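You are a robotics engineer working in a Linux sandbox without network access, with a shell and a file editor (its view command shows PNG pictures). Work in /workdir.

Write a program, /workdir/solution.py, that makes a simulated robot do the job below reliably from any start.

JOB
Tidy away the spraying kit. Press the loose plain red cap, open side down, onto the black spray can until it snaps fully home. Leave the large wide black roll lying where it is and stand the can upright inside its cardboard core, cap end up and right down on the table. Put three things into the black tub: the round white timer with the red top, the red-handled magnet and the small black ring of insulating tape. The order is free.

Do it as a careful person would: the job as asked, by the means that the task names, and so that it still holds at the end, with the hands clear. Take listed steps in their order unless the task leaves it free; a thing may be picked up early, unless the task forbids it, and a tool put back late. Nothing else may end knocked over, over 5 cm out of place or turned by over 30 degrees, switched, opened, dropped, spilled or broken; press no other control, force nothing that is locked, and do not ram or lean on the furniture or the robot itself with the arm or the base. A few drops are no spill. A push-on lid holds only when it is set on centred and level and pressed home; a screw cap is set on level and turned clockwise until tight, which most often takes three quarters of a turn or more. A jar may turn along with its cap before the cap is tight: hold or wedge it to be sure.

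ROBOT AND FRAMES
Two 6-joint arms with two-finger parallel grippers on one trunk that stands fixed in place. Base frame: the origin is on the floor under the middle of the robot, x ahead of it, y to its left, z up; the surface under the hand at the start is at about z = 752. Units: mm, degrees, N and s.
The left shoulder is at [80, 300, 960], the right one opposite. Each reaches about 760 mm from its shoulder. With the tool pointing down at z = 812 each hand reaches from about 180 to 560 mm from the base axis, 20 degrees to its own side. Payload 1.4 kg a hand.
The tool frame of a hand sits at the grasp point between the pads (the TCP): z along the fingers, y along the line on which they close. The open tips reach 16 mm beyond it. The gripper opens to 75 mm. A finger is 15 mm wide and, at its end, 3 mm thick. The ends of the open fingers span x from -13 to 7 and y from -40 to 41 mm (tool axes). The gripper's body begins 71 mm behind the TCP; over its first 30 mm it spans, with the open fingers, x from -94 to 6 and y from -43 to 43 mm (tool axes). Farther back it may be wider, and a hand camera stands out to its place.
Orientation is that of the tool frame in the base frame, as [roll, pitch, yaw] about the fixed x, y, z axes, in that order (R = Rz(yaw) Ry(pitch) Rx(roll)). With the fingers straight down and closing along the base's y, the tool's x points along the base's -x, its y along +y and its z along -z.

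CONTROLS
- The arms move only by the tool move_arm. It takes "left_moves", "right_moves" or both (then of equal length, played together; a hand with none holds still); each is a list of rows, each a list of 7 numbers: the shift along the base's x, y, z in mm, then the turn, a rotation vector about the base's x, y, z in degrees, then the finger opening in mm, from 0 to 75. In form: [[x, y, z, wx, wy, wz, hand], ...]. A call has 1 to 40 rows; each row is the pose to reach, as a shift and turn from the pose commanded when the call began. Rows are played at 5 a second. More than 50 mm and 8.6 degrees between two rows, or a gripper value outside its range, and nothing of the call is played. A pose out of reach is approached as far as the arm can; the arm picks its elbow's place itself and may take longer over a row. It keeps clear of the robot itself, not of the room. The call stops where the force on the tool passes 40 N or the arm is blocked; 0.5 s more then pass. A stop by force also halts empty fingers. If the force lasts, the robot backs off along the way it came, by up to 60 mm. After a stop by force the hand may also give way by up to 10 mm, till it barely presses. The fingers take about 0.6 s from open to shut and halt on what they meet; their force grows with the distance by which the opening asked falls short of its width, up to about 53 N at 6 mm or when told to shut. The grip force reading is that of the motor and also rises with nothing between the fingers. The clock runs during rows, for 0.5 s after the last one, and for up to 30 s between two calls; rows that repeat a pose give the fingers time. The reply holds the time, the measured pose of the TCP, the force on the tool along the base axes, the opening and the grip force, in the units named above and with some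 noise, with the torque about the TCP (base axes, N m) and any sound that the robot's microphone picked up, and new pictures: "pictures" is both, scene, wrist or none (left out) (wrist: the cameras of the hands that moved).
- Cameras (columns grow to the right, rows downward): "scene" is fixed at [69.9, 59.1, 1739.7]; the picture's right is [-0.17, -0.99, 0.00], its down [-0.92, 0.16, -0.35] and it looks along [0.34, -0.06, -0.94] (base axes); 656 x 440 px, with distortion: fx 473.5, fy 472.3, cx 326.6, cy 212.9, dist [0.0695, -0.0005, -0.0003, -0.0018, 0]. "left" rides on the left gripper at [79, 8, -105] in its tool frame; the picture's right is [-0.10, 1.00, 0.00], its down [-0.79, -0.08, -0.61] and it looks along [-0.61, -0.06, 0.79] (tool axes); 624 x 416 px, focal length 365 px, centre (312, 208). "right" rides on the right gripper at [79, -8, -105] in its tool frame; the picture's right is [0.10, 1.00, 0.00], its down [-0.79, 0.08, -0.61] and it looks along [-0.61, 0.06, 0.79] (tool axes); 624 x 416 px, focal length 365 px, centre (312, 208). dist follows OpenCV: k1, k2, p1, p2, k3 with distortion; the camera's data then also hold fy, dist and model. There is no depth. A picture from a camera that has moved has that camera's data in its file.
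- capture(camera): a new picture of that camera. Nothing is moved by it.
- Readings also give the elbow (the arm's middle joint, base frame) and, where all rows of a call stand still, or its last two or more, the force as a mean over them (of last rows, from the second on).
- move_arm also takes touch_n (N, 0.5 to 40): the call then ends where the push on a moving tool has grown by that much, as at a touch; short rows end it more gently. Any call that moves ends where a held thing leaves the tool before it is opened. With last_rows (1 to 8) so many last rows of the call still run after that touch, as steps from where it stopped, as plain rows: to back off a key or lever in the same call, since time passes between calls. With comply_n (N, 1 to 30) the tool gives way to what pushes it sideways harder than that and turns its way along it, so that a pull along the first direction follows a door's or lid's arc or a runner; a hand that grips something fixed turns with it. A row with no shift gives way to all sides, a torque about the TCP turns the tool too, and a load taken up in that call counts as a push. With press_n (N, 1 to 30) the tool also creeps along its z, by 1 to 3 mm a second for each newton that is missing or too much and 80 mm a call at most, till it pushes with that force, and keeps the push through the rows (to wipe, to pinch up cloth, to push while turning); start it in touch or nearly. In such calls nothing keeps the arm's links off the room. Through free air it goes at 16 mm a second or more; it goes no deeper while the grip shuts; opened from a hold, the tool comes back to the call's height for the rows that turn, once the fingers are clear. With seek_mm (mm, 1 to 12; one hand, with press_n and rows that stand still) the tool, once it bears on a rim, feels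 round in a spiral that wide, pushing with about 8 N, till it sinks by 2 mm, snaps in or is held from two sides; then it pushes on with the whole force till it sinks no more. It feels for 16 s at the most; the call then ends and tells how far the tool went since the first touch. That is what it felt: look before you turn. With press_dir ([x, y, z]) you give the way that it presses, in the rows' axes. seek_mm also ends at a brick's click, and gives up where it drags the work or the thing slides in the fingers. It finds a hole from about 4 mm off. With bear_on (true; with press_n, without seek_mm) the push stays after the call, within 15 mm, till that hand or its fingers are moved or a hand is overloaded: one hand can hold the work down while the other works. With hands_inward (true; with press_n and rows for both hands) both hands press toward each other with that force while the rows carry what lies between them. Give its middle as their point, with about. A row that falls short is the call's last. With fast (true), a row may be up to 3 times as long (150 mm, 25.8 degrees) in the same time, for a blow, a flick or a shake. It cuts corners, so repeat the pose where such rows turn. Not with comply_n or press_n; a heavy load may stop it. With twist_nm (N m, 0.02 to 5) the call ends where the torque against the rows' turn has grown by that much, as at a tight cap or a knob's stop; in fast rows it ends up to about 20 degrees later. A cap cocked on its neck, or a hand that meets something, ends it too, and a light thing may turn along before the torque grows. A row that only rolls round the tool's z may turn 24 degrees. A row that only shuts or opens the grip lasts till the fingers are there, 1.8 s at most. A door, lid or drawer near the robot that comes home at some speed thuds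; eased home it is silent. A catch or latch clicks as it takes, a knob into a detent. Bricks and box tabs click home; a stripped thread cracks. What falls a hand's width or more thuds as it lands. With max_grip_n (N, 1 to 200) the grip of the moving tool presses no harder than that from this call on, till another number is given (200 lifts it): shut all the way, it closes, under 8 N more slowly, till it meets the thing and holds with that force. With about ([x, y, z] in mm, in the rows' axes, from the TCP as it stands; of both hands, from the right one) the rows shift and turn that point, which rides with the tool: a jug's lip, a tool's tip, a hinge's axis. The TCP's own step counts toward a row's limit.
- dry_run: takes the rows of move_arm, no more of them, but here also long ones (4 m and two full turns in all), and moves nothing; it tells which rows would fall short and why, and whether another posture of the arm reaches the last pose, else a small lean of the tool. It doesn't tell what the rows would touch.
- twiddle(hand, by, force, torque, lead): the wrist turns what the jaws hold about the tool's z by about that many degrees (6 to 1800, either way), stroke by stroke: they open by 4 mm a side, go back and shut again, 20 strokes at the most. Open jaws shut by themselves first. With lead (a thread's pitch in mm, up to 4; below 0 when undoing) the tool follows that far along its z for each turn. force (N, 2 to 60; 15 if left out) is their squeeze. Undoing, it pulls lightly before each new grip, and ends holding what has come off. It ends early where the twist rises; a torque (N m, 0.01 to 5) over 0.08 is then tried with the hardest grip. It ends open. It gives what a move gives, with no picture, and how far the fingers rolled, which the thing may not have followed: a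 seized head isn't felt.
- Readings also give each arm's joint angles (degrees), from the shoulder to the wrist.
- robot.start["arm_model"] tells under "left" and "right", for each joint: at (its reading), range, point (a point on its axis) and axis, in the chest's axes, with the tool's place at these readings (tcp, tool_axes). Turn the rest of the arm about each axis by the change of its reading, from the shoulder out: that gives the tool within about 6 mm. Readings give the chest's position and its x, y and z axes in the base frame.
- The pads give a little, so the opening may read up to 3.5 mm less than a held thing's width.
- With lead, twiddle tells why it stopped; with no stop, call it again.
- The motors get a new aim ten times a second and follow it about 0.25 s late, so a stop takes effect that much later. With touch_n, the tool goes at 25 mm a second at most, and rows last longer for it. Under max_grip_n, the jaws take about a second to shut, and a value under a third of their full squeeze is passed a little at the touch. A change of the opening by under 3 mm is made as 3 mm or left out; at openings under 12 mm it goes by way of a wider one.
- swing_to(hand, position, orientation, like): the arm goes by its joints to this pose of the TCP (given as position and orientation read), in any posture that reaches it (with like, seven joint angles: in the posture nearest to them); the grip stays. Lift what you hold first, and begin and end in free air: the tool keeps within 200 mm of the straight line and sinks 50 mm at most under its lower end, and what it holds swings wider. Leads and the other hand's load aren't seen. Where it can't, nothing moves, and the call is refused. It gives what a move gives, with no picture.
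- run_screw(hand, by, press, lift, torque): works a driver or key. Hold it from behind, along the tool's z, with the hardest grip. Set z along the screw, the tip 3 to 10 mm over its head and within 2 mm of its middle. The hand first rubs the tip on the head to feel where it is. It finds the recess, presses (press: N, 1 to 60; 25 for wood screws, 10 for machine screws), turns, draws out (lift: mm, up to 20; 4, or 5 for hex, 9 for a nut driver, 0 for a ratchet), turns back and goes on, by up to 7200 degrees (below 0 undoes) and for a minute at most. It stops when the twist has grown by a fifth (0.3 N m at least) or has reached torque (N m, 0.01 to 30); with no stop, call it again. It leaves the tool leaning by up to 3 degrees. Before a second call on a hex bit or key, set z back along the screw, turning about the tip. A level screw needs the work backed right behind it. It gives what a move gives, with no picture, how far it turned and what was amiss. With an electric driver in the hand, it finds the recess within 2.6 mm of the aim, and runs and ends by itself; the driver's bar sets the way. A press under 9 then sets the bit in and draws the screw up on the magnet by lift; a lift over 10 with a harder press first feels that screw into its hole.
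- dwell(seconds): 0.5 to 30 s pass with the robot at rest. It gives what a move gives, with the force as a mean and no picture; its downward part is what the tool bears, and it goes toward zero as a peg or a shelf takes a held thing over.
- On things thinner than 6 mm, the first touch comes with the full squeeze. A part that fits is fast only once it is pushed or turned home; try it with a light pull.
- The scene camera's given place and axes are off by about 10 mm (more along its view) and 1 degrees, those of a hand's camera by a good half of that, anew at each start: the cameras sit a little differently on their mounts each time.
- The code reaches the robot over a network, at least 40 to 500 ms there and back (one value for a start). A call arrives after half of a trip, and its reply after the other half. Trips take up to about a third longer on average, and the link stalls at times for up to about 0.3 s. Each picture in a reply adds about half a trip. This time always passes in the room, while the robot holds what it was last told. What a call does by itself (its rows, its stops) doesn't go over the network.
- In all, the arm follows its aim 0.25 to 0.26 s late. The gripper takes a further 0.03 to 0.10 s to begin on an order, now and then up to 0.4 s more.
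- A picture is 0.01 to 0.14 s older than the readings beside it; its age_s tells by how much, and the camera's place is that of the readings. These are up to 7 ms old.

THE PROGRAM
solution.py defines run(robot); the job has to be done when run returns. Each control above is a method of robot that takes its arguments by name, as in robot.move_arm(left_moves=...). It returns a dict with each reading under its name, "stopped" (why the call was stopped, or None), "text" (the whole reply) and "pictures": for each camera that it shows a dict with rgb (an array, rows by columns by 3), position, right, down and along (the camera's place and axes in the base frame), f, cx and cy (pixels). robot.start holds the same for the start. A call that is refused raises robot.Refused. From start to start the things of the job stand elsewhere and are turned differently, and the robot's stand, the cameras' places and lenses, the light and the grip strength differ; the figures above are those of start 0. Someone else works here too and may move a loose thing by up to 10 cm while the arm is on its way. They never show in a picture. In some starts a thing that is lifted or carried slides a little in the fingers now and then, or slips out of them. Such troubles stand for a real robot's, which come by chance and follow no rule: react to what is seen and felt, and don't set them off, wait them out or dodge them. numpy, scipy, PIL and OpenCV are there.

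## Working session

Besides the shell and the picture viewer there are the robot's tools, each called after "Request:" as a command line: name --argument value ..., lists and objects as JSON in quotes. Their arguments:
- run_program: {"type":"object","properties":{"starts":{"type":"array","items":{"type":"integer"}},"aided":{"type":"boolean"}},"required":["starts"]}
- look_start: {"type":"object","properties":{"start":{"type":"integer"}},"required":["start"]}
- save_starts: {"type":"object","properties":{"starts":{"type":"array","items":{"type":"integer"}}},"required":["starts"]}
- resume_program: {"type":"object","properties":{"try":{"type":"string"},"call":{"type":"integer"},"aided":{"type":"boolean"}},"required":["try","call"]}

Start 0 reads:
clock: 0.0
left_position: [397.4, 299.2, 885.1]
left_orientation: [179.8, 0.2, 179.4]
left_wrist_force: [0.1, -0.3, 0.3]
left_moment: [0.01, -0.02, -0.01]
left_opening: 75.0
left_grasp_force: 0.1
left_joint angles: [0.3, 26.7, 0.0, 93.3, 59.9, 90.2, -0.3]
left_elbow: [198.1, 299.0, 1195.9]
right_position: [396.8, -303.0, 884.5]
right_orientation: [-179.7, 0.1, 180.0]
right_wrist_force: [1.0, -1.2, -1.1]
right_moment: [-0.01, 0.02, 0.02]
right_opening: 75.0
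right_grasp_force: 0.1
right_joint angles: [-0.3, 26.7, 0.0, 93.4, 59.8, 90.3, -0.3]
right_elbow: [198.9, -301.2, 1195.9]
chest position: [0.1, 0.1, 960.0]
chest axes: [[1.0, 0.0, 0.0], [0.0, 1.0, 0.0], [0.0, 0.0, 1.0]]
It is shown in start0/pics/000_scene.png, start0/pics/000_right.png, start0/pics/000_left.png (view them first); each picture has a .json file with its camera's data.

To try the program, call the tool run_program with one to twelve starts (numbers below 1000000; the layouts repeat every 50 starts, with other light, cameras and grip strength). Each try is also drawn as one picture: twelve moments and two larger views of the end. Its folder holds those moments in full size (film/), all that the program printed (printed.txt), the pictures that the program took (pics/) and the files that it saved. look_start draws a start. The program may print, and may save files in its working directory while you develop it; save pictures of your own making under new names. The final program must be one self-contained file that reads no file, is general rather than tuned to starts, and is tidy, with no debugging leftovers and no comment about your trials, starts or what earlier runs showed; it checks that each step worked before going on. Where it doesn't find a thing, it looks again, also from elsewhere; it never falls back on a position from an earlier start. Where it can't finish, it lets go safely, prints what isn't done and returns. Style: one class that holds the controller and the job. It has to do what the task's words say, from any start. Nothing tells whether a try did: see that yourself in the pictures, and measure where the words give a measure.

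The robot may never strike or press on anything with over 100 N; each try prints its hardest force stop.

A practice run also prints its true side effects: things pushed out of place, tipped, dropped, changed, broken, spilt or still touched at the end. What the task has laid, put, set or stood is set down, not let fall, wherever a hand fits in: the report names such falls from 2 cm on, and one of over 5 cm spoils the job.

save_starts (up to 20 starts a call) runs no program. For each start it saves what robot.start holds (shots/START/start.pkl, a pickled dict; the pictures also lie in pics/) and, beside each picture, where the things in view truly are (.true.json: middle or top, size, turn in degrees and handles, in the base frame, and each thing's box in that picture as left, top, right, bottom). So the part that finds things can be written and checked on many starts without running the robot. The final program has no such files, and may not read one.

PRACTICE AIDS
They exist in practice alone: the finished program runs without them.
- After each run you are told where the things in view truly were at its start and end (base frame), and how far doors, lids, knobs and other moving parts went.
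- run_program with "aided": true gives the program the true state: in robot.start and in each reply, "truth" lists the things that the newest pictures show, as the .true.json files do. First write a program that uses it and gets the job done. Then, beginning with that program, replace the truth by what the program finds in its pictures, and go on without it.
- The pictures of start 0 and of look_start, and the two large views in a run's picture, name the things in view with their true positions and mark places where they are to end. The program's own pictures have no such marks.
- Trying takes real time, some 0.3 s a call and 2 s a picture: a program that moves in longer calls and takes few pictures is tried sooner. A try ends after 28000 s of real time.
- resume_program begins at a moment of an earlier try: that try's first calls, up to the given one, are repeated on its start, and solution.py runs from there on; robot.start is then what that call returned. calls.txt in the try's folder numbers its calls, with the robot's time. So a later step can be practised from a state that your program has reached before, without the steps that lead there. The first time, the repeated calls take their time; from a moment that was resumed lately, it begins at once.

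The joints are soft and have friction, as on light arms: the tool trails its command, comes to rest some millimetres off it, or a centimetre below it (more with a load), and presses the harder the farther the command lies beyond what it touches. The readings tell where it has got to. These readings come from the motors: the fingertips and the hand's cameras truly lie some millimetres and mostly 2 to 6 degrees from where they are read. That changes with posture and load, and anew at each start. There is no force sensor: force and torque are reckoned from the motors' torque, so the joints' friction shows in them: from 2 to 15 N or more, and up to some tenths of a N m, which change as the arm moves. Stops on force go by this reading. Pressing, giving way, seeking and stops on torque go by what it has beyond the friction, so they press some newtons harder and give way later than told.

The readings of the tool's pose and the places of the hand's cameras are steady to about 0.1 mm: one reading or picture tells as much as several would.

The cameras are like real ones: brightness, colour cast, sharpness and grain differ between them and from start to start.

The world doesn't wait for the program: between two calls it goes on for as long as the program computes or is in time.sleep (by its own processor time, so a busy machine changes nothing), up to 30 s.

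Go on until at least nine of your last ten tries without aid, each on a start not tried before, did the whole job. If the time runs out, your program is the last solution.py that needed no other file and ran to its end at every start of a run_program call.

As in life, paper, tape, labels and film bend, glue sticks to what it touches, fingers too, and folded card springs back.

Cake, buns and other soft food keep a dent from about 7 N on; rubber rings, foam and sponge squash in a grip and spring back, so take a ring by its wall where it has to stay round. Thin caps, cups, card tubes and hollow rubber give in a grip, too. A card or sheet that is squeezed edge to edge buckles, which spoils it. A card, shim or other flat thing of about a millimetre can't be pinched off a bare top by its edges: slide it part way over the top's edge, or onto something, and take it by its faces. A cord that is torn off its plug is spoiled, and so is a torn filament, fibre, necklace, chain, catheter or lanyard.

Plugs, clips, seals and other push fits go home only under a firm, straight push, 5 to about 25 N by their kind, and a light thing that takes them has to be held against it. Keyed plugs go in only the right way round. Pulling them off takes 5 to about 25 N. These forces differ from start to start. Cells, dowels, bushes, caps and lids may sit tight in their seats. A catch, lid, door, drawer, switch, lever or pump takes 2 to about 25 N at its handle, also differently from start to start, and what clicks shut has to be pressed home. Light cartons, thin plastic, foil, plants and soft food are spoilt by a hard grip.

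```bash
cd /workdir; ls -laR . | head -50; cat start0/pics/*.json; nproc; free -g; python3 -V; python3 -c "import cv2, scipy, numpy; print(cv2.__version__, scipy.__version__, numpy.__version__)"; pip list 2>/dev/null
```

```text
.:
total 16
drwxr-xr-x  4 agent agent 4096 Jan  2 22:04 .
drwxr-xr-x 22 root  root  4096 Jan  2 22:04 ..
drwxr-xr-x  2 agent agent 4096 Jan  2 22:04 pics
drwxr-xr-x  3 agent agent 4096 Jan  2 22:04 start0

./pics:
total 8
drwxr-xr-x 2 agent agent 4096 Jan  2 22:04 .
drwxr-xr-x 4 agent agent 4096 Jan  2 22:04 ..

./start0:
total 12
drwxr-xr-x 3 agent agent 4096 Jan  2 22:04 .
drwxr-xr-x 4 agent agent 4096 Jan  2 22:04 ..
drwxr-xr-x 2 agent agent 4096 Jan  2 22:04 pics

./start0/pics:
total 1084
drwxr-xr-x 2 agent agent   4096 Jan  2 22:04 .
drwxr-xr-x 3 agent agent   4096 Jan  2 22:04 ..
-rw-r--r-- 1 agent agent    195 Jan  1  1970 000_left.json
-rw-r--r-- 1 agent agent 390606 Jan  1  1970 000_left.png
-rw-r--r-- 1 agent agent    197 Jan  1  1970 000_right.json
-rw-r--r-- 1 agent agent 292400 Jan  1  1970 000_right.png
-rw-r--r-- 1 agent agent    275 Jan  1  1970 000_scene.json
-rw-r--r-- 1 agent agent 399980 Jan  1  1970 000_scene.png
{"position": [318.6, 305.6, 989.8], "right": [0.1075, 0.9942, 0.0053], "down": [0.7842, -0.0881, 0.6141], "along": [0.611, -0.0619, -0.7892], "f": 365.1, "cx": 312.0, "cy": 208.0, "age_s": 0.042}{"position": [318.4, -310.9, 989.0], "right": [-0.0975, 0.9952, -0.0044], "down": [0.7862, 0.0798, 0.6127], "along": [0.6102, 0.0563, -0.7903], "f": 365.1, "cx": 312.0, "cy": 208.0, "age_s": 0.035}{"position": [69.9, 59.1, 1739.7], "right": [-0.1682, -0.9858, 0.0], "down": [-0.9249, 0.1578, -0.3458], "along": [0.3409, -0.0582, -0.9383], "f": 473.5, "cx": 326.6, "cy": 212.9, "fy": 472.3, "dist": [0.0695, -0.0005, -0.0003, -0.0018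, 0], "model": "radial", "age_s": 0.041}2
               total        used        free      shared  buff/cache   available
Mem:               3           0           3           0           0           3
Swap:              0           0           0
Python 3.13.15
4.12.0 1.16.1 2.3.5
```

View /workdir/start0/pics/000_scene.png

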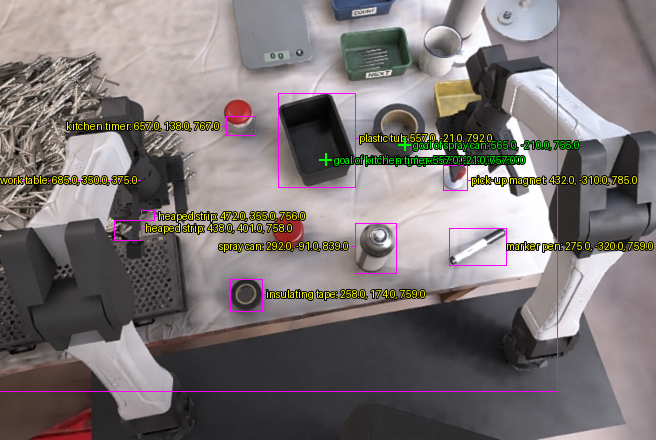

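View /workdir/start0/pics/000_right.png

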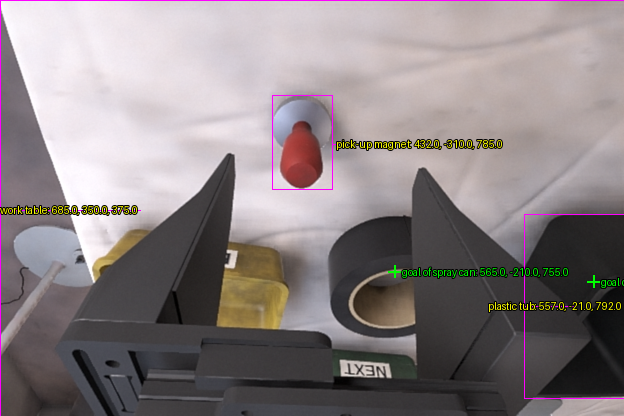

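View /workdir/start0/pics/000_left.png

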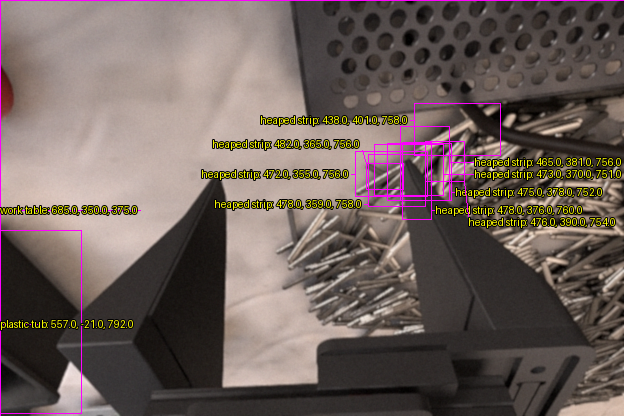

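Request:
save_starts --starts '[0,1,2,3,4,5,6,7,8,9,10,11,12,13,14,15,16,17,18,19]'

```text
shots/0: start.pkl, pics/000_scene.true.json, pics/000_right.true.json, pics/000_left.true.json
shots/1: start.pkl, pics/000_scene.true.json, pics/000_right.true.json, pics/000_left.true.json
shots/2: start.pkl, pics/000_scene.true.json, pics/000_right.true.json, pics/000_left.true.json
shots/3: start.pkl, pics/000_scene.true.json, pics/000_right.true.json, pics/000_left.true.json
shots/4: start.pkl, pics/000_scene.true.json, pics/000_right.true.json, pics/000_left.true.json
shots/5: start.pkl, pics/000_scene.true.json, pics/000_right.true.json, pics/000_left.true.json
shots/6: start.pkl, pics/000_scene.true.json, pics/000_right.true.json, pics/000_left.true.json
shots/7: start.pkl, pics/000_scene.true.json, pics/000_right.true.json, pics/000_left.true.json
shots/8: start.pkl, pics/000_scene.true.json, pics/000_right.true.json, pics/000_left.true.json
shots/9: start.pkl, pics/000_scene.true.json, pics/000_right.true.json, pics/000_left.true.json
shots/10: start.pkl, pics/000_scene.true.json, pics/000_right.true.json, pics/000_left.true.json
shots/11: start.pkl, pics/000_scene.true.json, pics/000_right.true.json, pics/000_left.true.json
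shots/12: start.pkl, pics/000_scene.true.json, pics/000_right.true.json, pics/000_left.true.json
shots/13: start.pkl, pics/000_scene.true.json, pics/000_right.true.json, pics/000_left.true.json
shots/14: start.pkl, pics/000_scene.true.json, pics/000_right.true.json, pics/000_left.true.json
shots/15: start.pkl, pics/000_scene.true.json, pics/000_right.true.json, pics/000_left.true.json
shots/16: start.pkl, pics/000_scene.true.json, pics/000_right.true.json, pics/000_left.true.json
shots/17: start.pkl, pics/000_scene.true.json, pics/000_right.true.json, pics/000_left.true.json
shots/18: start.pkl, pics/000_scene.true.json, pics/000_right.true.json, pics/000_left.true.json
shots/19: start.pkl, pics/000_scene.true.json, pics/000_right.true.json, pics/000_left.true.json
```

```bash
cd /workdir; ls -R shots/0; cat shots/0/pics/000_scene.true.json; echo; python3 -c "
import pickle
s=pickle.load(open('shots/0/start.pkl','rb'))
for k,v in s.items():
    if k=='pictures':
        for c,p in v.items():
            print(c,{a:(b if a!='rgb' else b.shape) for a,b in p.items()})
    else: print(k,':',v)
"
```

```text
shots/0:
pics
start.pkl

shots/0/pics:
000_left.json
000_left.png
000_left.true.json
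000_right.json
000_right.png
000_right.true.json
000_scene.json
000_scene.png
000_scene.true.json
{"time_s": 0.0, "things": [{"name": "spray can", "centre": [292.0, -91.0, 839.0], "size": [66.0, 66.0, 179.0], "yaw": 32.0, "tilt": 0, "foot_top_z": [750.0, 929.0], "box": [355, 223, 396, 273]}, {"name": "work table", "centre": [685.0, 350.0, 375.0], "size": [1700.0, 970.0, 750.0], "yaw": -90.0, "tilt": 0, "foot_top_z": [0.0, 750.0], "box": [-27, -25, 557, 391]}, {"name": "insulating tape", "centre": [258.0, 174.0, 759.0], "size": [62.0, 62.0, 19.0], "yaw": -113.0, "tilt": 0, "foot_top_z": [750.0, 769.0], "box": [230, 279, 262, 311]}, {"name": "plastic tub", "centre": [557.0, -21.0, 792.0], "size": [170.0, 115.0, 85.0], "yaw": 8.0, "tilt": 0, "foot_top_z": [750.0, 835.0], "box": [278, 93, 355, 187]}, {"name": "pick-up magnet", "centre": [432.0, -310.0, 785.0], "size": [42.0, 42.0, 71.0], "yaw": 126.0, "tilt": 0, "foot_top_z": [750.0, 821.0], "box": [443, 165, 467, 190]}, {"name": "kitchen timer", "centre": [657.0, 138.0, 767.0], "size": [62.0, 62.0, 34.0], "yaw": 176.0, "tilt": 0, "foot_top_z": [750.0, 784.0], "box": [226, 116, 255, 135]}, {"name": "heaped strip", "centre": [472.0, 355.0, 756.0], "size": [64.0, 5.0, 2.0], "yaw": -54.0, "tilt": 10, "foot_top_z": [751.0, 762.0], "box": [141, 210, 154, 220]}, {"name": "heaped strip", "centre": [478.0, 359.0, 758.0], "size": [64.0, 5.0, 2.0], "yaw": -36.0, "tilt": 12, "foot_top_z": [750.0, 765.0]}, {"name": "heaped strip", "centre": [478.0, 376.0, 760.0], "size": [64.0, 5.0, 2.0], "yaw": -15.0, "tilt": 12, "foot_top_z": [753.0, 767.0]}, {"name": "heaped strip", "centre": [465.0, 381.0, 756.0], "size": [64.0, 5.0, 2.0], "yaw": -30.0, "tilt": 11, "foot_top_z": [750.0, 762.0]}, {"name": "heaped strip", "centre": [438.0, 401.0, 758.0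], "size": [64.0, 5.0, 2.0], "yaw": -58.0, "tilt": 1, "foot_top_z": [757.0, 760.0], "box": [114, 220, 141, 240]}, {"name": "heaped strip", "centre": [482.0, 365.0, 756.0], "size": [64.0, 5.0, 2.0], "yaw": 56.0, "tilt": 10, "foot_top_z": [750.0, 762.0]}, {"name": "heaped strip", "centre": [473.0, 370.0, 751.0], "size": [64.0, 5.0, 2.0], "yaw": -52.0, "tilt": 0, "foot_top_z": [750.0, 752.0]}, {"name": "heaped strip", "centre": [475.0, 378.0, 752.0], "size": [64.0, 5.0, 2.0], "yaw": -43.0, "tilt": 10, "foot_top_z": [750.0, 755.0]}, {"name": "marker pen", "centre": [275.0, -320.0, 759.0], "size": [135.0, 20.0, 18.0], "yaw": -70.0, "tilt": 0, "foot_top_z": [750.0, 768.0], "box": [449, 228, 506, 265]}, {"name": "heaped strip", "centre": [476.0, 390.0, 754.0], "size": [64.0, 5.0, 2.0], "yaw": -37.0, "tilt": 8, "foot_top_z": [752.0, 756.0]}]}
stopped : None
text : clock: 0.0
left_position: [397.4, 299.2, 885.1]
left_orientation: [179.8, 0.2, 179.4]
left_wrist_force: [0.1, -0.3, 0.3]
left_moment: [0.01, -0.02, -0.01]
left_opening: 75.0
left_grasp_force: 0.1
left_joint angles: [0.3, 26.7, 0.0, 93.3, 59.9, 90.2, -0.3]
left_elbow: [198.1, 299.0, 1195.9]
right_position: [396.8, -303.0, 884.5]
right_orientation: [-179.7, 0.1, 180.0]
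right_wrist_force: [1.0, -1.2, -1.1]
right_moment: [-0.01, 0.02, 0.02]
right_opening: 75.0
right_grasp_force: 0.1
right_joint angles: [-0.3, 26.7, 0.0, 93.4, 59.8, 90.3, -0.3]
right_elbow: [198.9, -301.2, 1195.9]
chest position: [0.1, 0.1, 960.0]
chest axes: [[1.0, 0.0, 0.0], [0.0, 1.0, 0.0], [0.0, 0.0, 1.0]]
clock : 0.0
left_position : [397.4, 299.2, 885.1]
left_orientation : [179.8, 0.2, 179.4]
left_wrist_force : [0.1, -0.3, 0.3]
left_moment : [0.01, -0.02, -0.01]
left_opening : 75.0
left_grasp_force : 0.1
left_joint angles : [0.3, 26.7, 0.0, 93.3, 59.9, 90.2, -0.3]
left_elbow : [198.1, 299.0, 1195.9]
right_position : [396.8, -303.0, 884.5]
right_orientation : [-179.7, 0.1, 180.0]
right_wrist_force : [1.0, -1.2, -1.1]
right_moment : [-0.01, 0.02, 0.02]
right_opening : 75.0
right_grasp_force : 0.1
right_joint angles : [-0.3, 26.7, 0.0, 93.4, 59.8, 90.3, -0.3]
right_elbow : [198.9, -301.2, 1195.9]
chest position : [0.1, 0.1, 960.0]
chest axes : [[1.0, 0.0, 0.0], [0.0, 1.0, 0.0], [0.0, 0.0, 1.0]]
scene {'position': array([  69.9,   59.1, 1739.7]), 'right': array([-0.1682, -0.9858,  0.    ]), 'down': array([-0.9249,  0.1578, -0.3458]), 'along': array([ 0.3409, -0.0582, -0.9383]), 'f': 473.5, 'cx': 326.6, 'cy': 212.9, 'fy': 472.3, 'dist': array([ 0.0695, -0.0005, -0.0003, -0.0018,  0.    ]), 'model': 'radial', 'age_s': 0.041, 'rgb': (440, 656, 3)}
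right {'position': array([ 318.4, -310.9,  989. ]), 'right': array([-0.0975,  0.9952, -0.0044]), 'down': array([0.7862, 0.0798, 0.6127]), 'along': array([ 0.6102,  0.0563, -0.7903]), 'f': 365.1, 'cx': 312.0, 'cy': 208.0, 'age_s': 0.035, 'rgb': (416, 624, 3)}
left {'position': array([318.6, 305.6, 989.8]), 'right': array([0.1075, 0.9942, 0.0053]), 'down': array([ 0.7842, -0.0881,  0.6141]), 'along': array([ 0.611 , -0.0619, -0.7892]), 'f': 365.1, 'cx': 312.0, 'cy': 208.0, 'age_s': 0.042, 'rgb': (416, 624, 3)}
arm_model : {'left': {'at': [0.29, 26.67, 0.0, 93.3, 59.87, 90.2, -0.3], 'range': [[-148.0, 173.0], [-88.0, 118.0], [0.0, 0.0], [2.0, 175.0], [-88.0, 88.0], [2.0, 178.0], [-118.0, 118.0]], 'point': [[60.0, 300.0, -40.9], [80.0, 299.9, 0.0], [80.0, 299.9, 0.0], [198.5, 299.3, 235.9], [440.7, 298.0, 165.5], [480.4, 297.9, 91.6], [441.0, 298.2, 56.2]], 'axis': [[0.0, 0.0, -1.0], [0.0051, 1.0, 0.0], [0.0, 0.0, 0.0], [0.0051, 1.0, 0.0], [0.0051, 1.0, 0.0], [1.0, -0.0051, 0.0028], [-0.0028, -0.0034, 1.0]], 'slides': [False, False, False, False, False, False, False], 'tcp': [397.4, 299.1, -74.9], 'tool_axes': [[-0.9999, 0.0103, -0.0028], [0.0103, 0.9999, 0.0034], [0.0028, 0.0034, -1.0]]}, 'right': {'at': [-0.32, 26.72, 0.0, 93.41, 59.81, 90.34, -0.31], 'range': [[-148.0, 173.0], [-88.0, 118.0], [0.0, 0.0], [2.0, 175.0], [-88.0, 88.0], [2.0, 178.0], [-118.0, 118.0]], 'point': [[60.0, -300.0, -40.9], [80.0, -300.1, 0.0], [80.0, -300.1, 0.0], [198.7, -300.7, 235.8], [440.7, -302.1, 164.7], [480.3, -302.3, 90.8], [440.8, -302.3, 55.4]], 'axis': [[0.0, 0.0, 1.0], [0.0056, 1.0, 0.0], [0.0, 0.0, 0.0], [0.0056, 1.0, 0.0], [0.0056, 1.0, 0.0], [-1.0, 0.0056, -0.001], [0.001, -0.0059, -1.0]], 'slides': [False, False, False, False, False, False, False], 'tcp': [396.9, -303.1, -75.6], 'tool_axes':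 [[-1.0, 0.0001, -0.001], [0.0002, 1.0, -0.0059], [0.001, -0.0059, -1.0]]}}
```

```bash
cd /workdir; mkdir -p tmp; cat > tmp/mont.py <<'EOF'
import sys, cv2, numpy as np
def mont(files, out, cols=2, scale=1.0, labels=None):
    ims=[cv2.imread(f) if isinstance(f,str) else f for f in files]
    h=max(i.shape[0] for i in ims); w=max(i.shape[1] for i in ims)
    rows=(len(ims)+cols-1)//cols
    M=np.zeros((rows*h,cols*w,3),np.uint8)
    for k,i in enumerate(ims):
        i=i.copy()
        lab=labels[k] if labels else (files[k][-28:] if isinstance(files[k],str) else '')
        cv2.putText(i,lab,(4,14),cv2.FONT_HERSHEY_SIMPLEX,0.45,(0,255,255),1)
        M[(k//cols)*h:(k//cols)*h+i.shape[0],(k%cols)*w:(k%cols)*w+i.shape[1]]=i
    if scale!=1: M=cv2.resize(M,None,fx=scale,fy=scale,interpolation=cv2.INTER_AREA if scale<1 else cv2.INTER_CUBIC)
    cv2.imwrite(out,M)
if __name__=='__main__':
    mont(sys.argv[4:],sys.argv[1],int(sys.argv[2]),float(sys.argv[3]))
EOF
python3 tmp/mont.py tmp/m1.png 3 1 shots/{0,1,2,3,4,5,6,7,8}/pics/000_scene.png
python3 tmp/mont.py tmp/m2.png 3 1 shots/{9,10,11,12,13,14,15,16,17}/pics/000_scene.png
python3 - <<'EOF'
import json
for s in range(20):
    seen={}
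    for c in ['scene','left','right']:
        for t in json.load(open(f'shots/{s}/pics/000_{c}.true.json'))['things']:
            if t['name']!='heaped strip': seen[t['name']]=t
    print(s, '; '.join(f"{n}:{[int(v) for v in t['centre']]} {[int(v) for v in t['size']]} y{t['yaw']}" for n,t in sorted(seen.items())))
EOF
```

```text
0 insulating tape:[258, 174, 759] [62, 62, 19] y-113.0; kitchen timer:[657, 138, 767] [62, 62, 34] y176.0; marker pen:[275, -320, 759] [135, 20, 18] y-70.0; pick-up magnet:[432, -310, 785] [42, 42, 71] y126.0; plastic tub:[557, -21, 792] [170, 115, 85] y8.0; spray can:[292, -91, 839] [66, 66, 179] y32.0; work table:[685, 350, 375] [1700, 970, 750] y-90.0
1 insulating tape:[419, 171, 759] [62, 62, 19] y12.0; kitchen timer:[643, 84, 767] [62, 62, 34] y65.0; marker pen:[375, -320, 759] [135, 20, 18] y-70.0; pick-up magnet:[449, -401, 785] [42, 42, 71] y-78.0; plastic tub:[791, 82, 792] [170, 115, 85] y-67.0; spray can:[532, -108, 839] [66, 66, 179] y-162.0; work table:[785, 350, 375] [1700, 970, 750] y-90.0
2 insulating tape:[384, 180, 759] [62, 62, 19] y-145.0; kitchen timer:[609, 158, 767] [62, 62, 34] y55.0; marker pen:[325, -320, 759] [135, 20, 18] y-70.0; pick-up magnet:[415, -170, 785] [42, 42, 71] y102.0; plastic tub:[631, -22, 792] [170, 115, 85] y-56.0; spray can:[328, -163, 839] [66, 66, 179] y39.0; work table:[735, 350, 375] [1700, 970, 750] y-90.0
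3 duct tape:[461, -189, 774] [115, 115, 48] y-90.0; insulating tape:[408, 218, 759] [62, 62, 19] y-75.0; kitchen timer:[708, 174, 767] [62, 62, 34] y-45.0; lid:[420, 120, 776] [66, 66, 51] y-90.0; marker pen:[325, -270, 759] [135, 20, 18] y-70.0; pick-up magnet:[339, -160, 785] [42, 42, 71] y162.0; plastic tub:[648, -5, 792] [170, 115, 85] y-119.0; spray can:[420, -70, 839] [66, 66, 179] y-59.0; work table:[735, 400, 375] [1700, 970, 750] y-90.0
4 insulating tape:[533, 200, 759] [62, 62, 19] y44.0; kitchen timer:[720, 163, 767] [62, 62, 34] y62.0; marker pen:[375, -320, 759] [135, 20, 18] y-70.0; pick-up magnet:[477, -384, 785] [42, 42, 71] y-45.0; plastic tub:[766, 12, 792] [170, 115, 85] y179.0; spray can:[537, -134, 839] [66, 66, 179] y-74.0; work table:[785, 350, 375] [1700, 970, 750] y-90.0Traceback (most recent call last):
  File "<stdin>", line 7, in <module>
  File "<stdin>", line 7, in <genexpr>
KeyError: 'size'
```

View /workdir/tmp/m1.png

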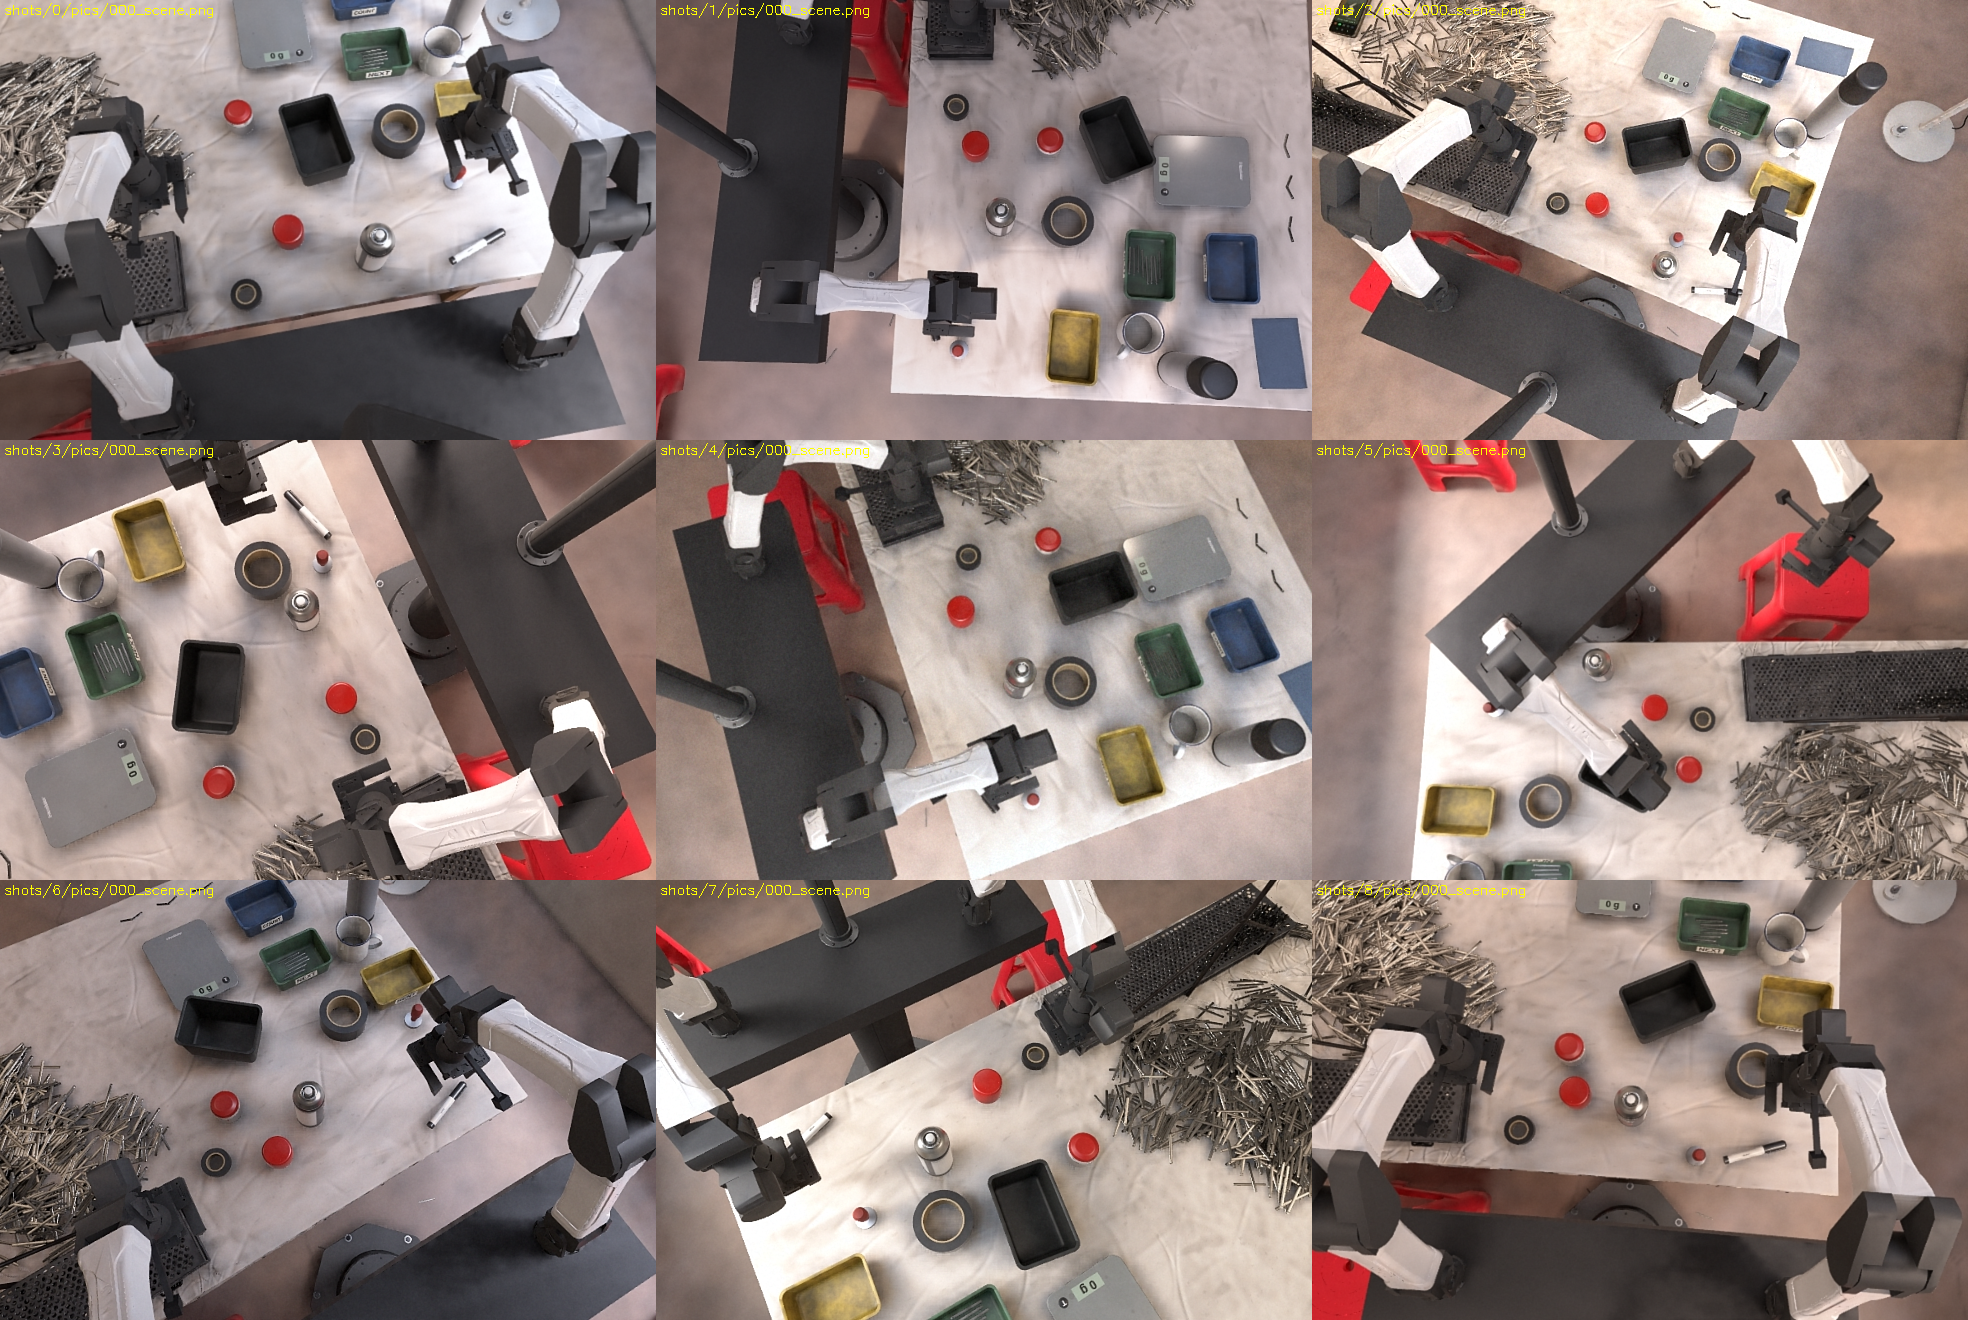

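```bash
cd /workdir; cat > tmp/truth.py <<'EOF'
import json,sys
def truth(s):
    seen={}
    for c in ['scene','left','right']:
        for t in json.load(open(f'/workdir/shots/{s}/pics/000_{c}.true.json'))['things']:
            if t['name']!='heaped strip': seen[t['name']]=t
    return seen
if __name__=='__main__':
  sizes={}
  for s in range(int(sys.argv[1]),int(sys.argv[2])):
    seen=truth(s)
    out=[]
    for n,t in sorted(seen.items()):
        if 'size' in t:
            sizes.setdefault(n,set()).add(tuple(t['size'])+tuple(t['foot_top_z']))
            out.append(f"{n.split()[-1] if n!='duct tape' else 'DUCT'}:{[int(v) for v in t['centre'][:2]]}"+(f"y{t['yaw']:.0f}" if 'tub' in n or 'table' in n else ''))
        else: out.append(str(t))
    print(s,' '.join(out))
  print(sizes)
EOF
python3 tmp/truth.py 0 20
```

```text
0 tape:[258, 174] timer:[657, 138] pen:[275, -320] magnet:[432, -310] tub:[557, -21]y8 can:[292, -91] table:[685, 350]y-90
1 tape:[419, 171] timer:[643, 84] pen:[375, -320] magnet:[449, -401] tub:[791, 82]y-67 can:[532, -108] table:[785, 350]y-90
2 tape:[384, 180] timer:[609, 158] pen:[325, -320] magnet:[415, -170] tub:[631, -22]y-56 can:[328, -163] table:[735, 350]y-90
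3 DUCT:[461, -189] tape:[408, 218] timer:[708, 174] lid:[420, 120] pen:[325, -270] magnet:[339, -160] tub:[648, -5]y-119 can:[420, -70] table:[735, 400]y-90
4 tape:[533, 200] timer:[720, 163] pen:[375, -320] magnet:[477, -384] tub:[766, 12]y179 can:[537, -134] table:[785, 350]y-90
5 {'name': 'dial', 'centre': [576.0, -223.0, 798.0], 'moves': 'turns', 'axis': [0.0, 0.0, -1.0], 'pivot': [576.0, -223.0, 789.0], 'now': 0.0, 'shut_open': [0.0, 355.0], 'box': [363, 283, 406, 349]} DUCT:[386, -513] tape:[521, -112] timer:[576, -223] lid:[417, -177] magnet:[136, -454] tub:[467, -334]y18 strip:[494, -616] can:[253, -201] table:[838, -202]y-135
6 tape:[521, 196] timer:[617, 120] pen:[375, -320] magnet:[596, -373] tub:[778, 45]y-128 can:[516, -37] table:[785, 350]y-90
7 tape:[405, 257] timer:[644, 217] lid:[420, 120] pen:[325, -270] magnet:[541, -229] tub:[703, 52]y170 can:[510, -52] table:[735, 400]y-90
8 {'name': 'dial', 'centre': [514.0, 140.0, 798.0], 'moves': 'turns', 'axis': [0.0, 0.0, -1.0], 'pivot': [514.0, 140.0, 789.0], 'now': 0.0, 'shut_open': [0.0, 355.0]} DUCT:[499, -258] tape:[333, 232] timer:[514, 140] lid:[420, 120] pen:[325, -270] magnet:[308, -146] tub:[624, -58]y117 can:[392, -2] table:[735, 400]y-90
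9 {'name': 'dial', 'centre': [550.0, 170.0, 798.0], 'moves': 'turns', 'axis': [0.0, 0.0, -1.0], 'pivot': [550.0, 170.0, 789.0], 'now': 0.0, 'shut_open': [0.0, 355.0]} tape:[474, 275] timer:[550, 170] lid:[470, 170] pen:[375, -220] magnet:[487, -246] tub:[689, 147]y79 can:[339, 84] table:[785, 450]y-90
10 tape:[356, 214] timer:[690, 217] lid:[470, 120] pen:[375, -270] magnet:[456, -175] tub:[581, 47]y-87 can:[347, -98] table:[785, 400]y-90
11 {'name': 'dial', 'centre': [590.0, 247.0, 798.0], 'moves': 'turns', 'axis': [0.0, 0.0, -1.0], 'pivot': [590.0, 247.0, 789.0], 'now': 0.0, 'shut_open': [0.0, 355.0]} tape:[486, 318] timer:[590, 247] lid:[420, 170] pen:[325, -220] magnet:[412, -196] tub:[686, 83]y-17 can:[318, 84] table:[735, 450]y-90
12 tape:[412, 265] timer:[664, 224] lid:[470, 120] pen:[375, -270] magnet:[565, -193] tub:[618, 78]y-108 can:[489, -145] table:[785, 400]y-90
13 tape:[421, 225] timer:[631, 179] pen:[325, -320] magnet:[463, -352] tub:[574, 14]y-36 can:[431, -161] table:[735, 350]y-90
14 {'name': 'dial', 'centre': [543.0, 208.0, 798.0], 'moves': 'turns', 'axis': [0.0, 0.0, -1.0], 'pivot': [543.0, 208.0, 789.0], 'now': 0.0, 'shut_open': [0.0, 355.0]} tape:[421, 267] timer:[543, 208] pen:[275, -270] magnet:[432, -325] tub:[675, 78]y172 can:[348, -40] table:[685, 400]y-90
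15 tape:[344, 215] timer:[581, 184] pen:[325, -320] magnet:[511, -209] tub:[583, 3]y-159 can:[343, -186] table:[735, 350]y-90
16 DUCT:[484, -123] tape:[529, 258] timer:[718, 203] lid:[420, 120] pen:[325, -270] magnet:[427, -281] tub:[568, 68]y126 can:[311, -84] table:[735, 400]y-90
17 {'name': 'dial', 'centre': [659.0, 243.0, 798.0], 'moves': 'turns', 'axis': [0.0, 0.0, -1.0], 'pivot': [659.0, 243.0, 789.0], 'now': 0.0, 'shut_open': [0.0, 355.0]} tape:[406, 323] timer:[659, 243] lid:[470, 170] pen:[375, -220] magnet:[490, -265] tub:[631, 74]y-179 can:[401, 4] table:[785, 450]y-90
18 {'name': 'dial', 'centre': [485.0, 192.0, 798.0], 'moves': 'turns', 'axis': [0.0, 0.0, -1.0], 'pivot': [485.0, 192.0, 789.0], 'now': 0.0, 'shut_open': [0.0, 355.0]} DUCT:[460, -230] tape:[315, 193] timer:[485, 192] pen:[325, -320] magnet:[496, -351] tub:[699, 12]y10 can:[354, -105] table:[735, 350]y-90
19 {'name': 'dial', 'centre': [596.0, 228.0, 798.0], 'moves': 'turns', 'axis': [0.0, 0.0, -1.0], 'pivot': [596.0, 228.0, 789.0], 'now': 0.0, 'shut_open': [0.0, 355.0]} tape:[507, 237] timer:[596, 228] lid:[470, 120] pen:[375, -270] magnet:[510, -108] tub:[689, 79]y84 can:[420, -91] table:[785, 400]y-90
{'insulating tape': {(62.0, 62.0, 19.0, 750.0, 769.0)}, 'kitchen timer': {(62.0, 62.0, 34.0, 750.0, 784.0)}, 'marker pen': {(135.0, 20.0, 18.0, 750.0, 768.0)}, 'pick-up magnet': {(42.0, 42.0, 71.0, 750.0, 821.0)}, 'plastic tub': {(170.0, 115.0, 85.0, 750.0, 835.0)}, 'spray can': {(66.0, 66.0, 179.0, 750.0, 929.0)}, 'work table': {(1700.0, 970.0, 750.0, 0.0, 750.0)}, 'duct tape': {(115.0, 115.0, 48.0, 750.0, 798.0)}, 'lid': {(66.0, 66.0, 51.0, 750.0, 801.0)}, 'spare strip': {(64.0, 5.0, 2.0, 754.0, 756.0)}}
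```

View /workdir/tmp/m2.png

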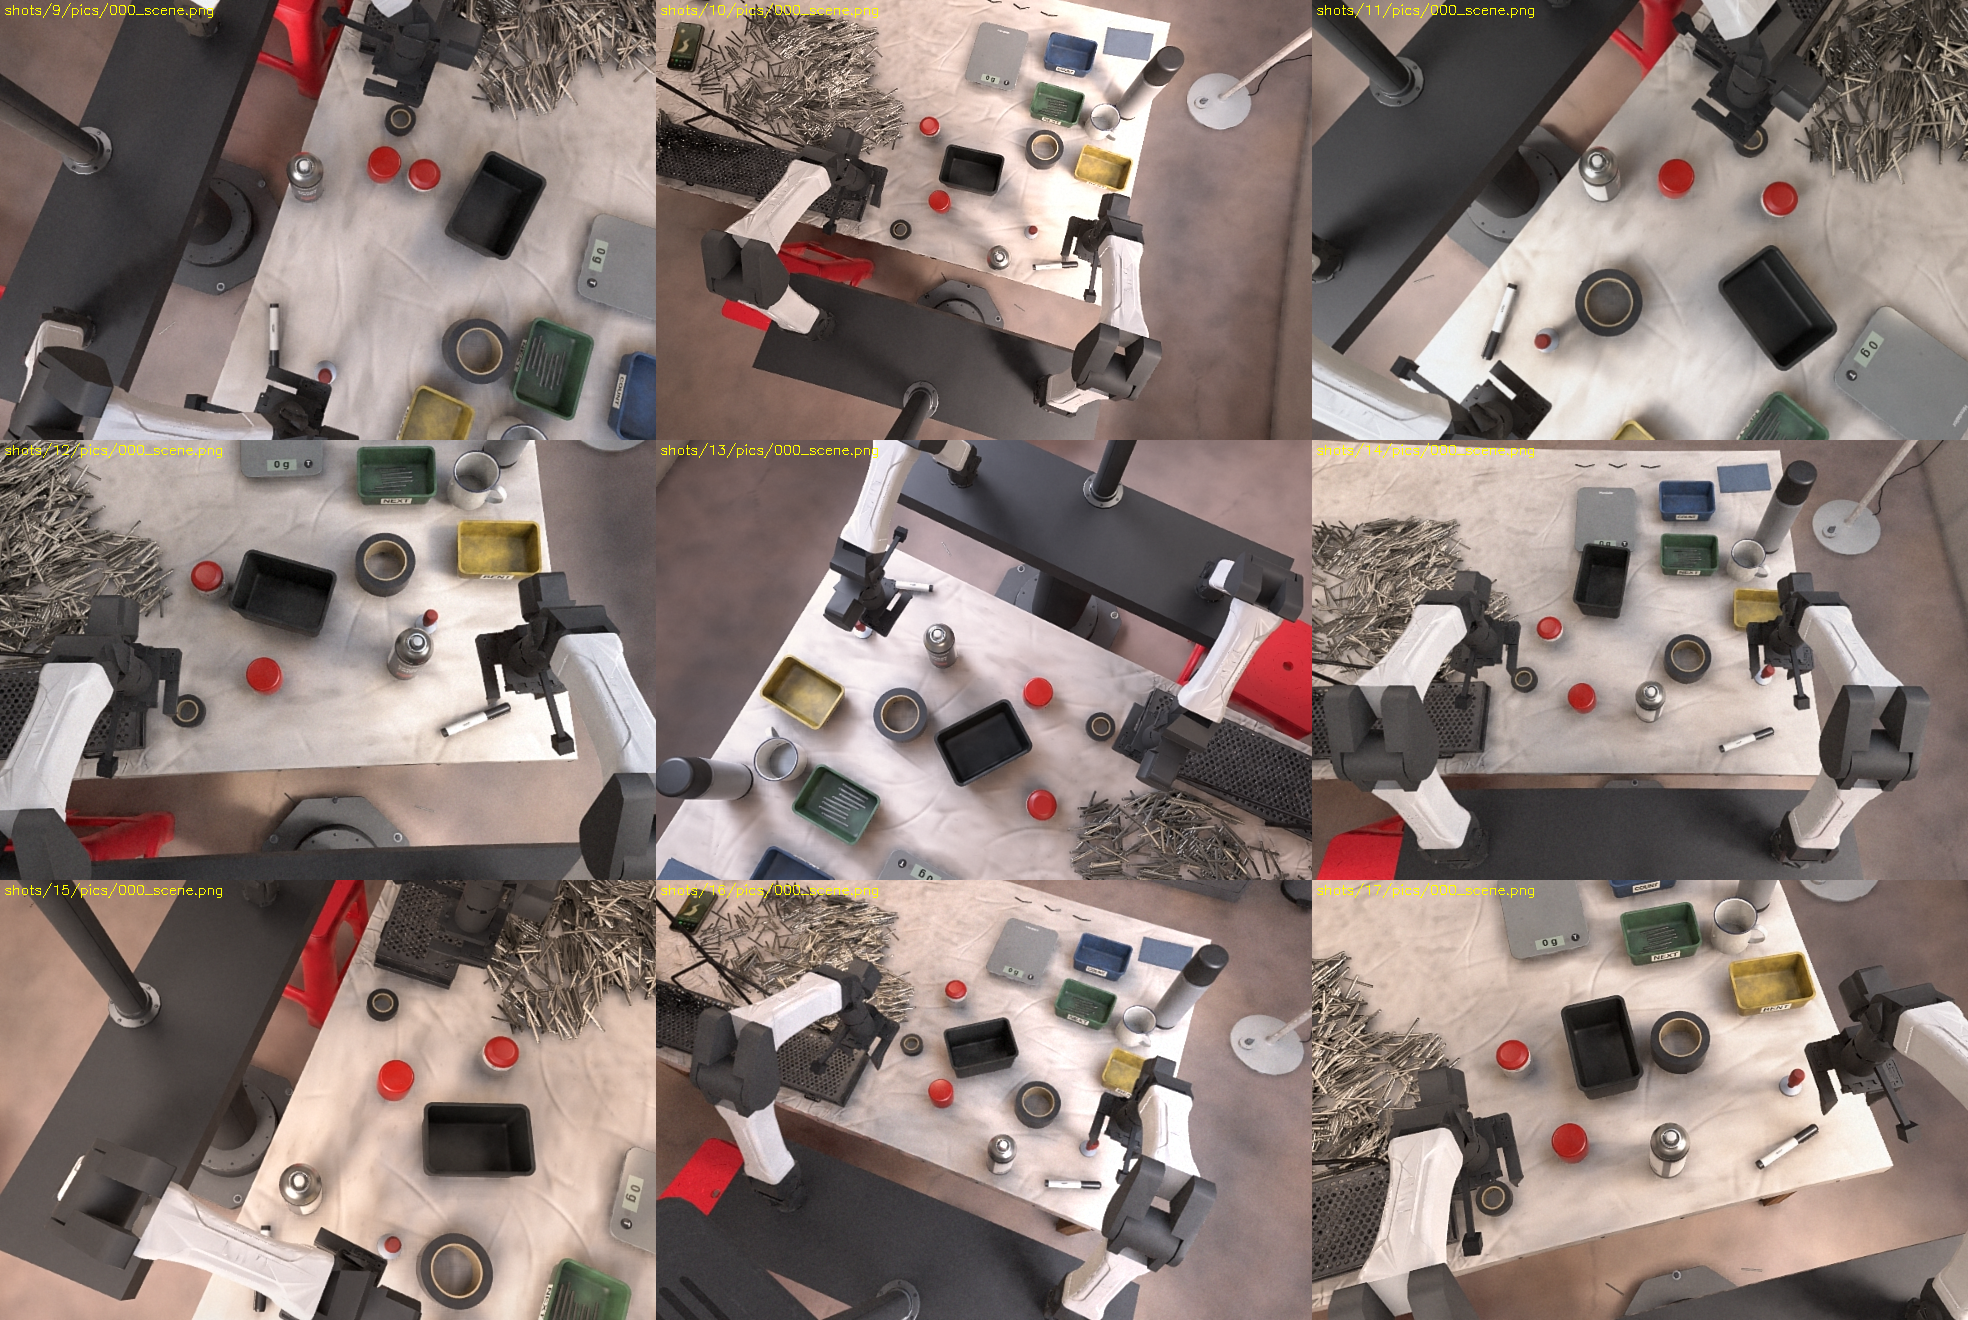

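Request:
save_starts --starts '[20,21,22,23,24,25,26,27,28,29,30,31,32,33,34,35,36,37,38,39]'

```text
shots/20: start.pkl, pics/000_scene.true.json, pics/000_right.true.json, pics/000_left.true.json
shots/21: start.pkl, pics/000_scene.true.json, pics/000_right.true.json, pics/000_left.true.json
shots/22: start.pkl, pics/000_scene.true.json, pics/000_right.true.json, pics/000_left.true.json
shots/23: start.pkl, pics/000_scene.true.json, pics/000_right.true.json, pics/000_left.true.json
shots/24: start.pkl, pics/000_scene.true.json, pics/000_right.true.json, pics/000_left.true.json
shots/25: start.pkl, pics/000_scene.true.json, pics/000_right.true.json, pics/000_left.true.json
shots/26: start.pkl, pics/000_scene.true.json, pics/000_right.true.json, pics/000_left.true.json
shots/27: start.pkl, pics/000_scene.true.json, pics/000_right.true.json, pics/000_left.true.json
shots/28: start.pkl, pics/000_scene.true.json, pics/000_right.true.json, pics/000_left.true.json
shots/29: start.pkl, pics/000_scene.true.json, pics/000_right.true.json, pics/000_left.true.json
shots/30: start.pkl, pics/000_scene.true.json, pics/000_right.true.json, pics/000_left.true.json
shots/31: start.pkl, pics/000_scene.true.json, pics/000_right.true.json, pics/000_left.true.json
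shots/32: start.pkl, pics/000_scene.true.json, pics/000_right.true.json, pics/000_left.true.json
shots/33: start.pkl, pics/000_scene.true.json, pics/000_right.true.json, pics/000_left.true.json
shots/34: start.pkl, pics/000_scene.true.json, pics/000_right.true.json, pics/000_left.true.json
shots/35: start.pkl, pics/000_scene.true.json, pics/000_right.true.json, pics/000_left.true.json
shots/36: start.pkl, pics/000_scene.true.json, pics/000_right.true.json, pics/000_left.true.json
shots/37: start.pkl, pics/000_scene.true.json, pics/000_right.true.json, pics/000_left.true.json
shots/38: start.pkl, pics/000_scene.true.json, pics/000_right.true.json, pics/000_left.true.json
shots/39: start.pkl, pics/000_scene.true.json, pics/000_right.true.json, pics/000_left.true.json
```

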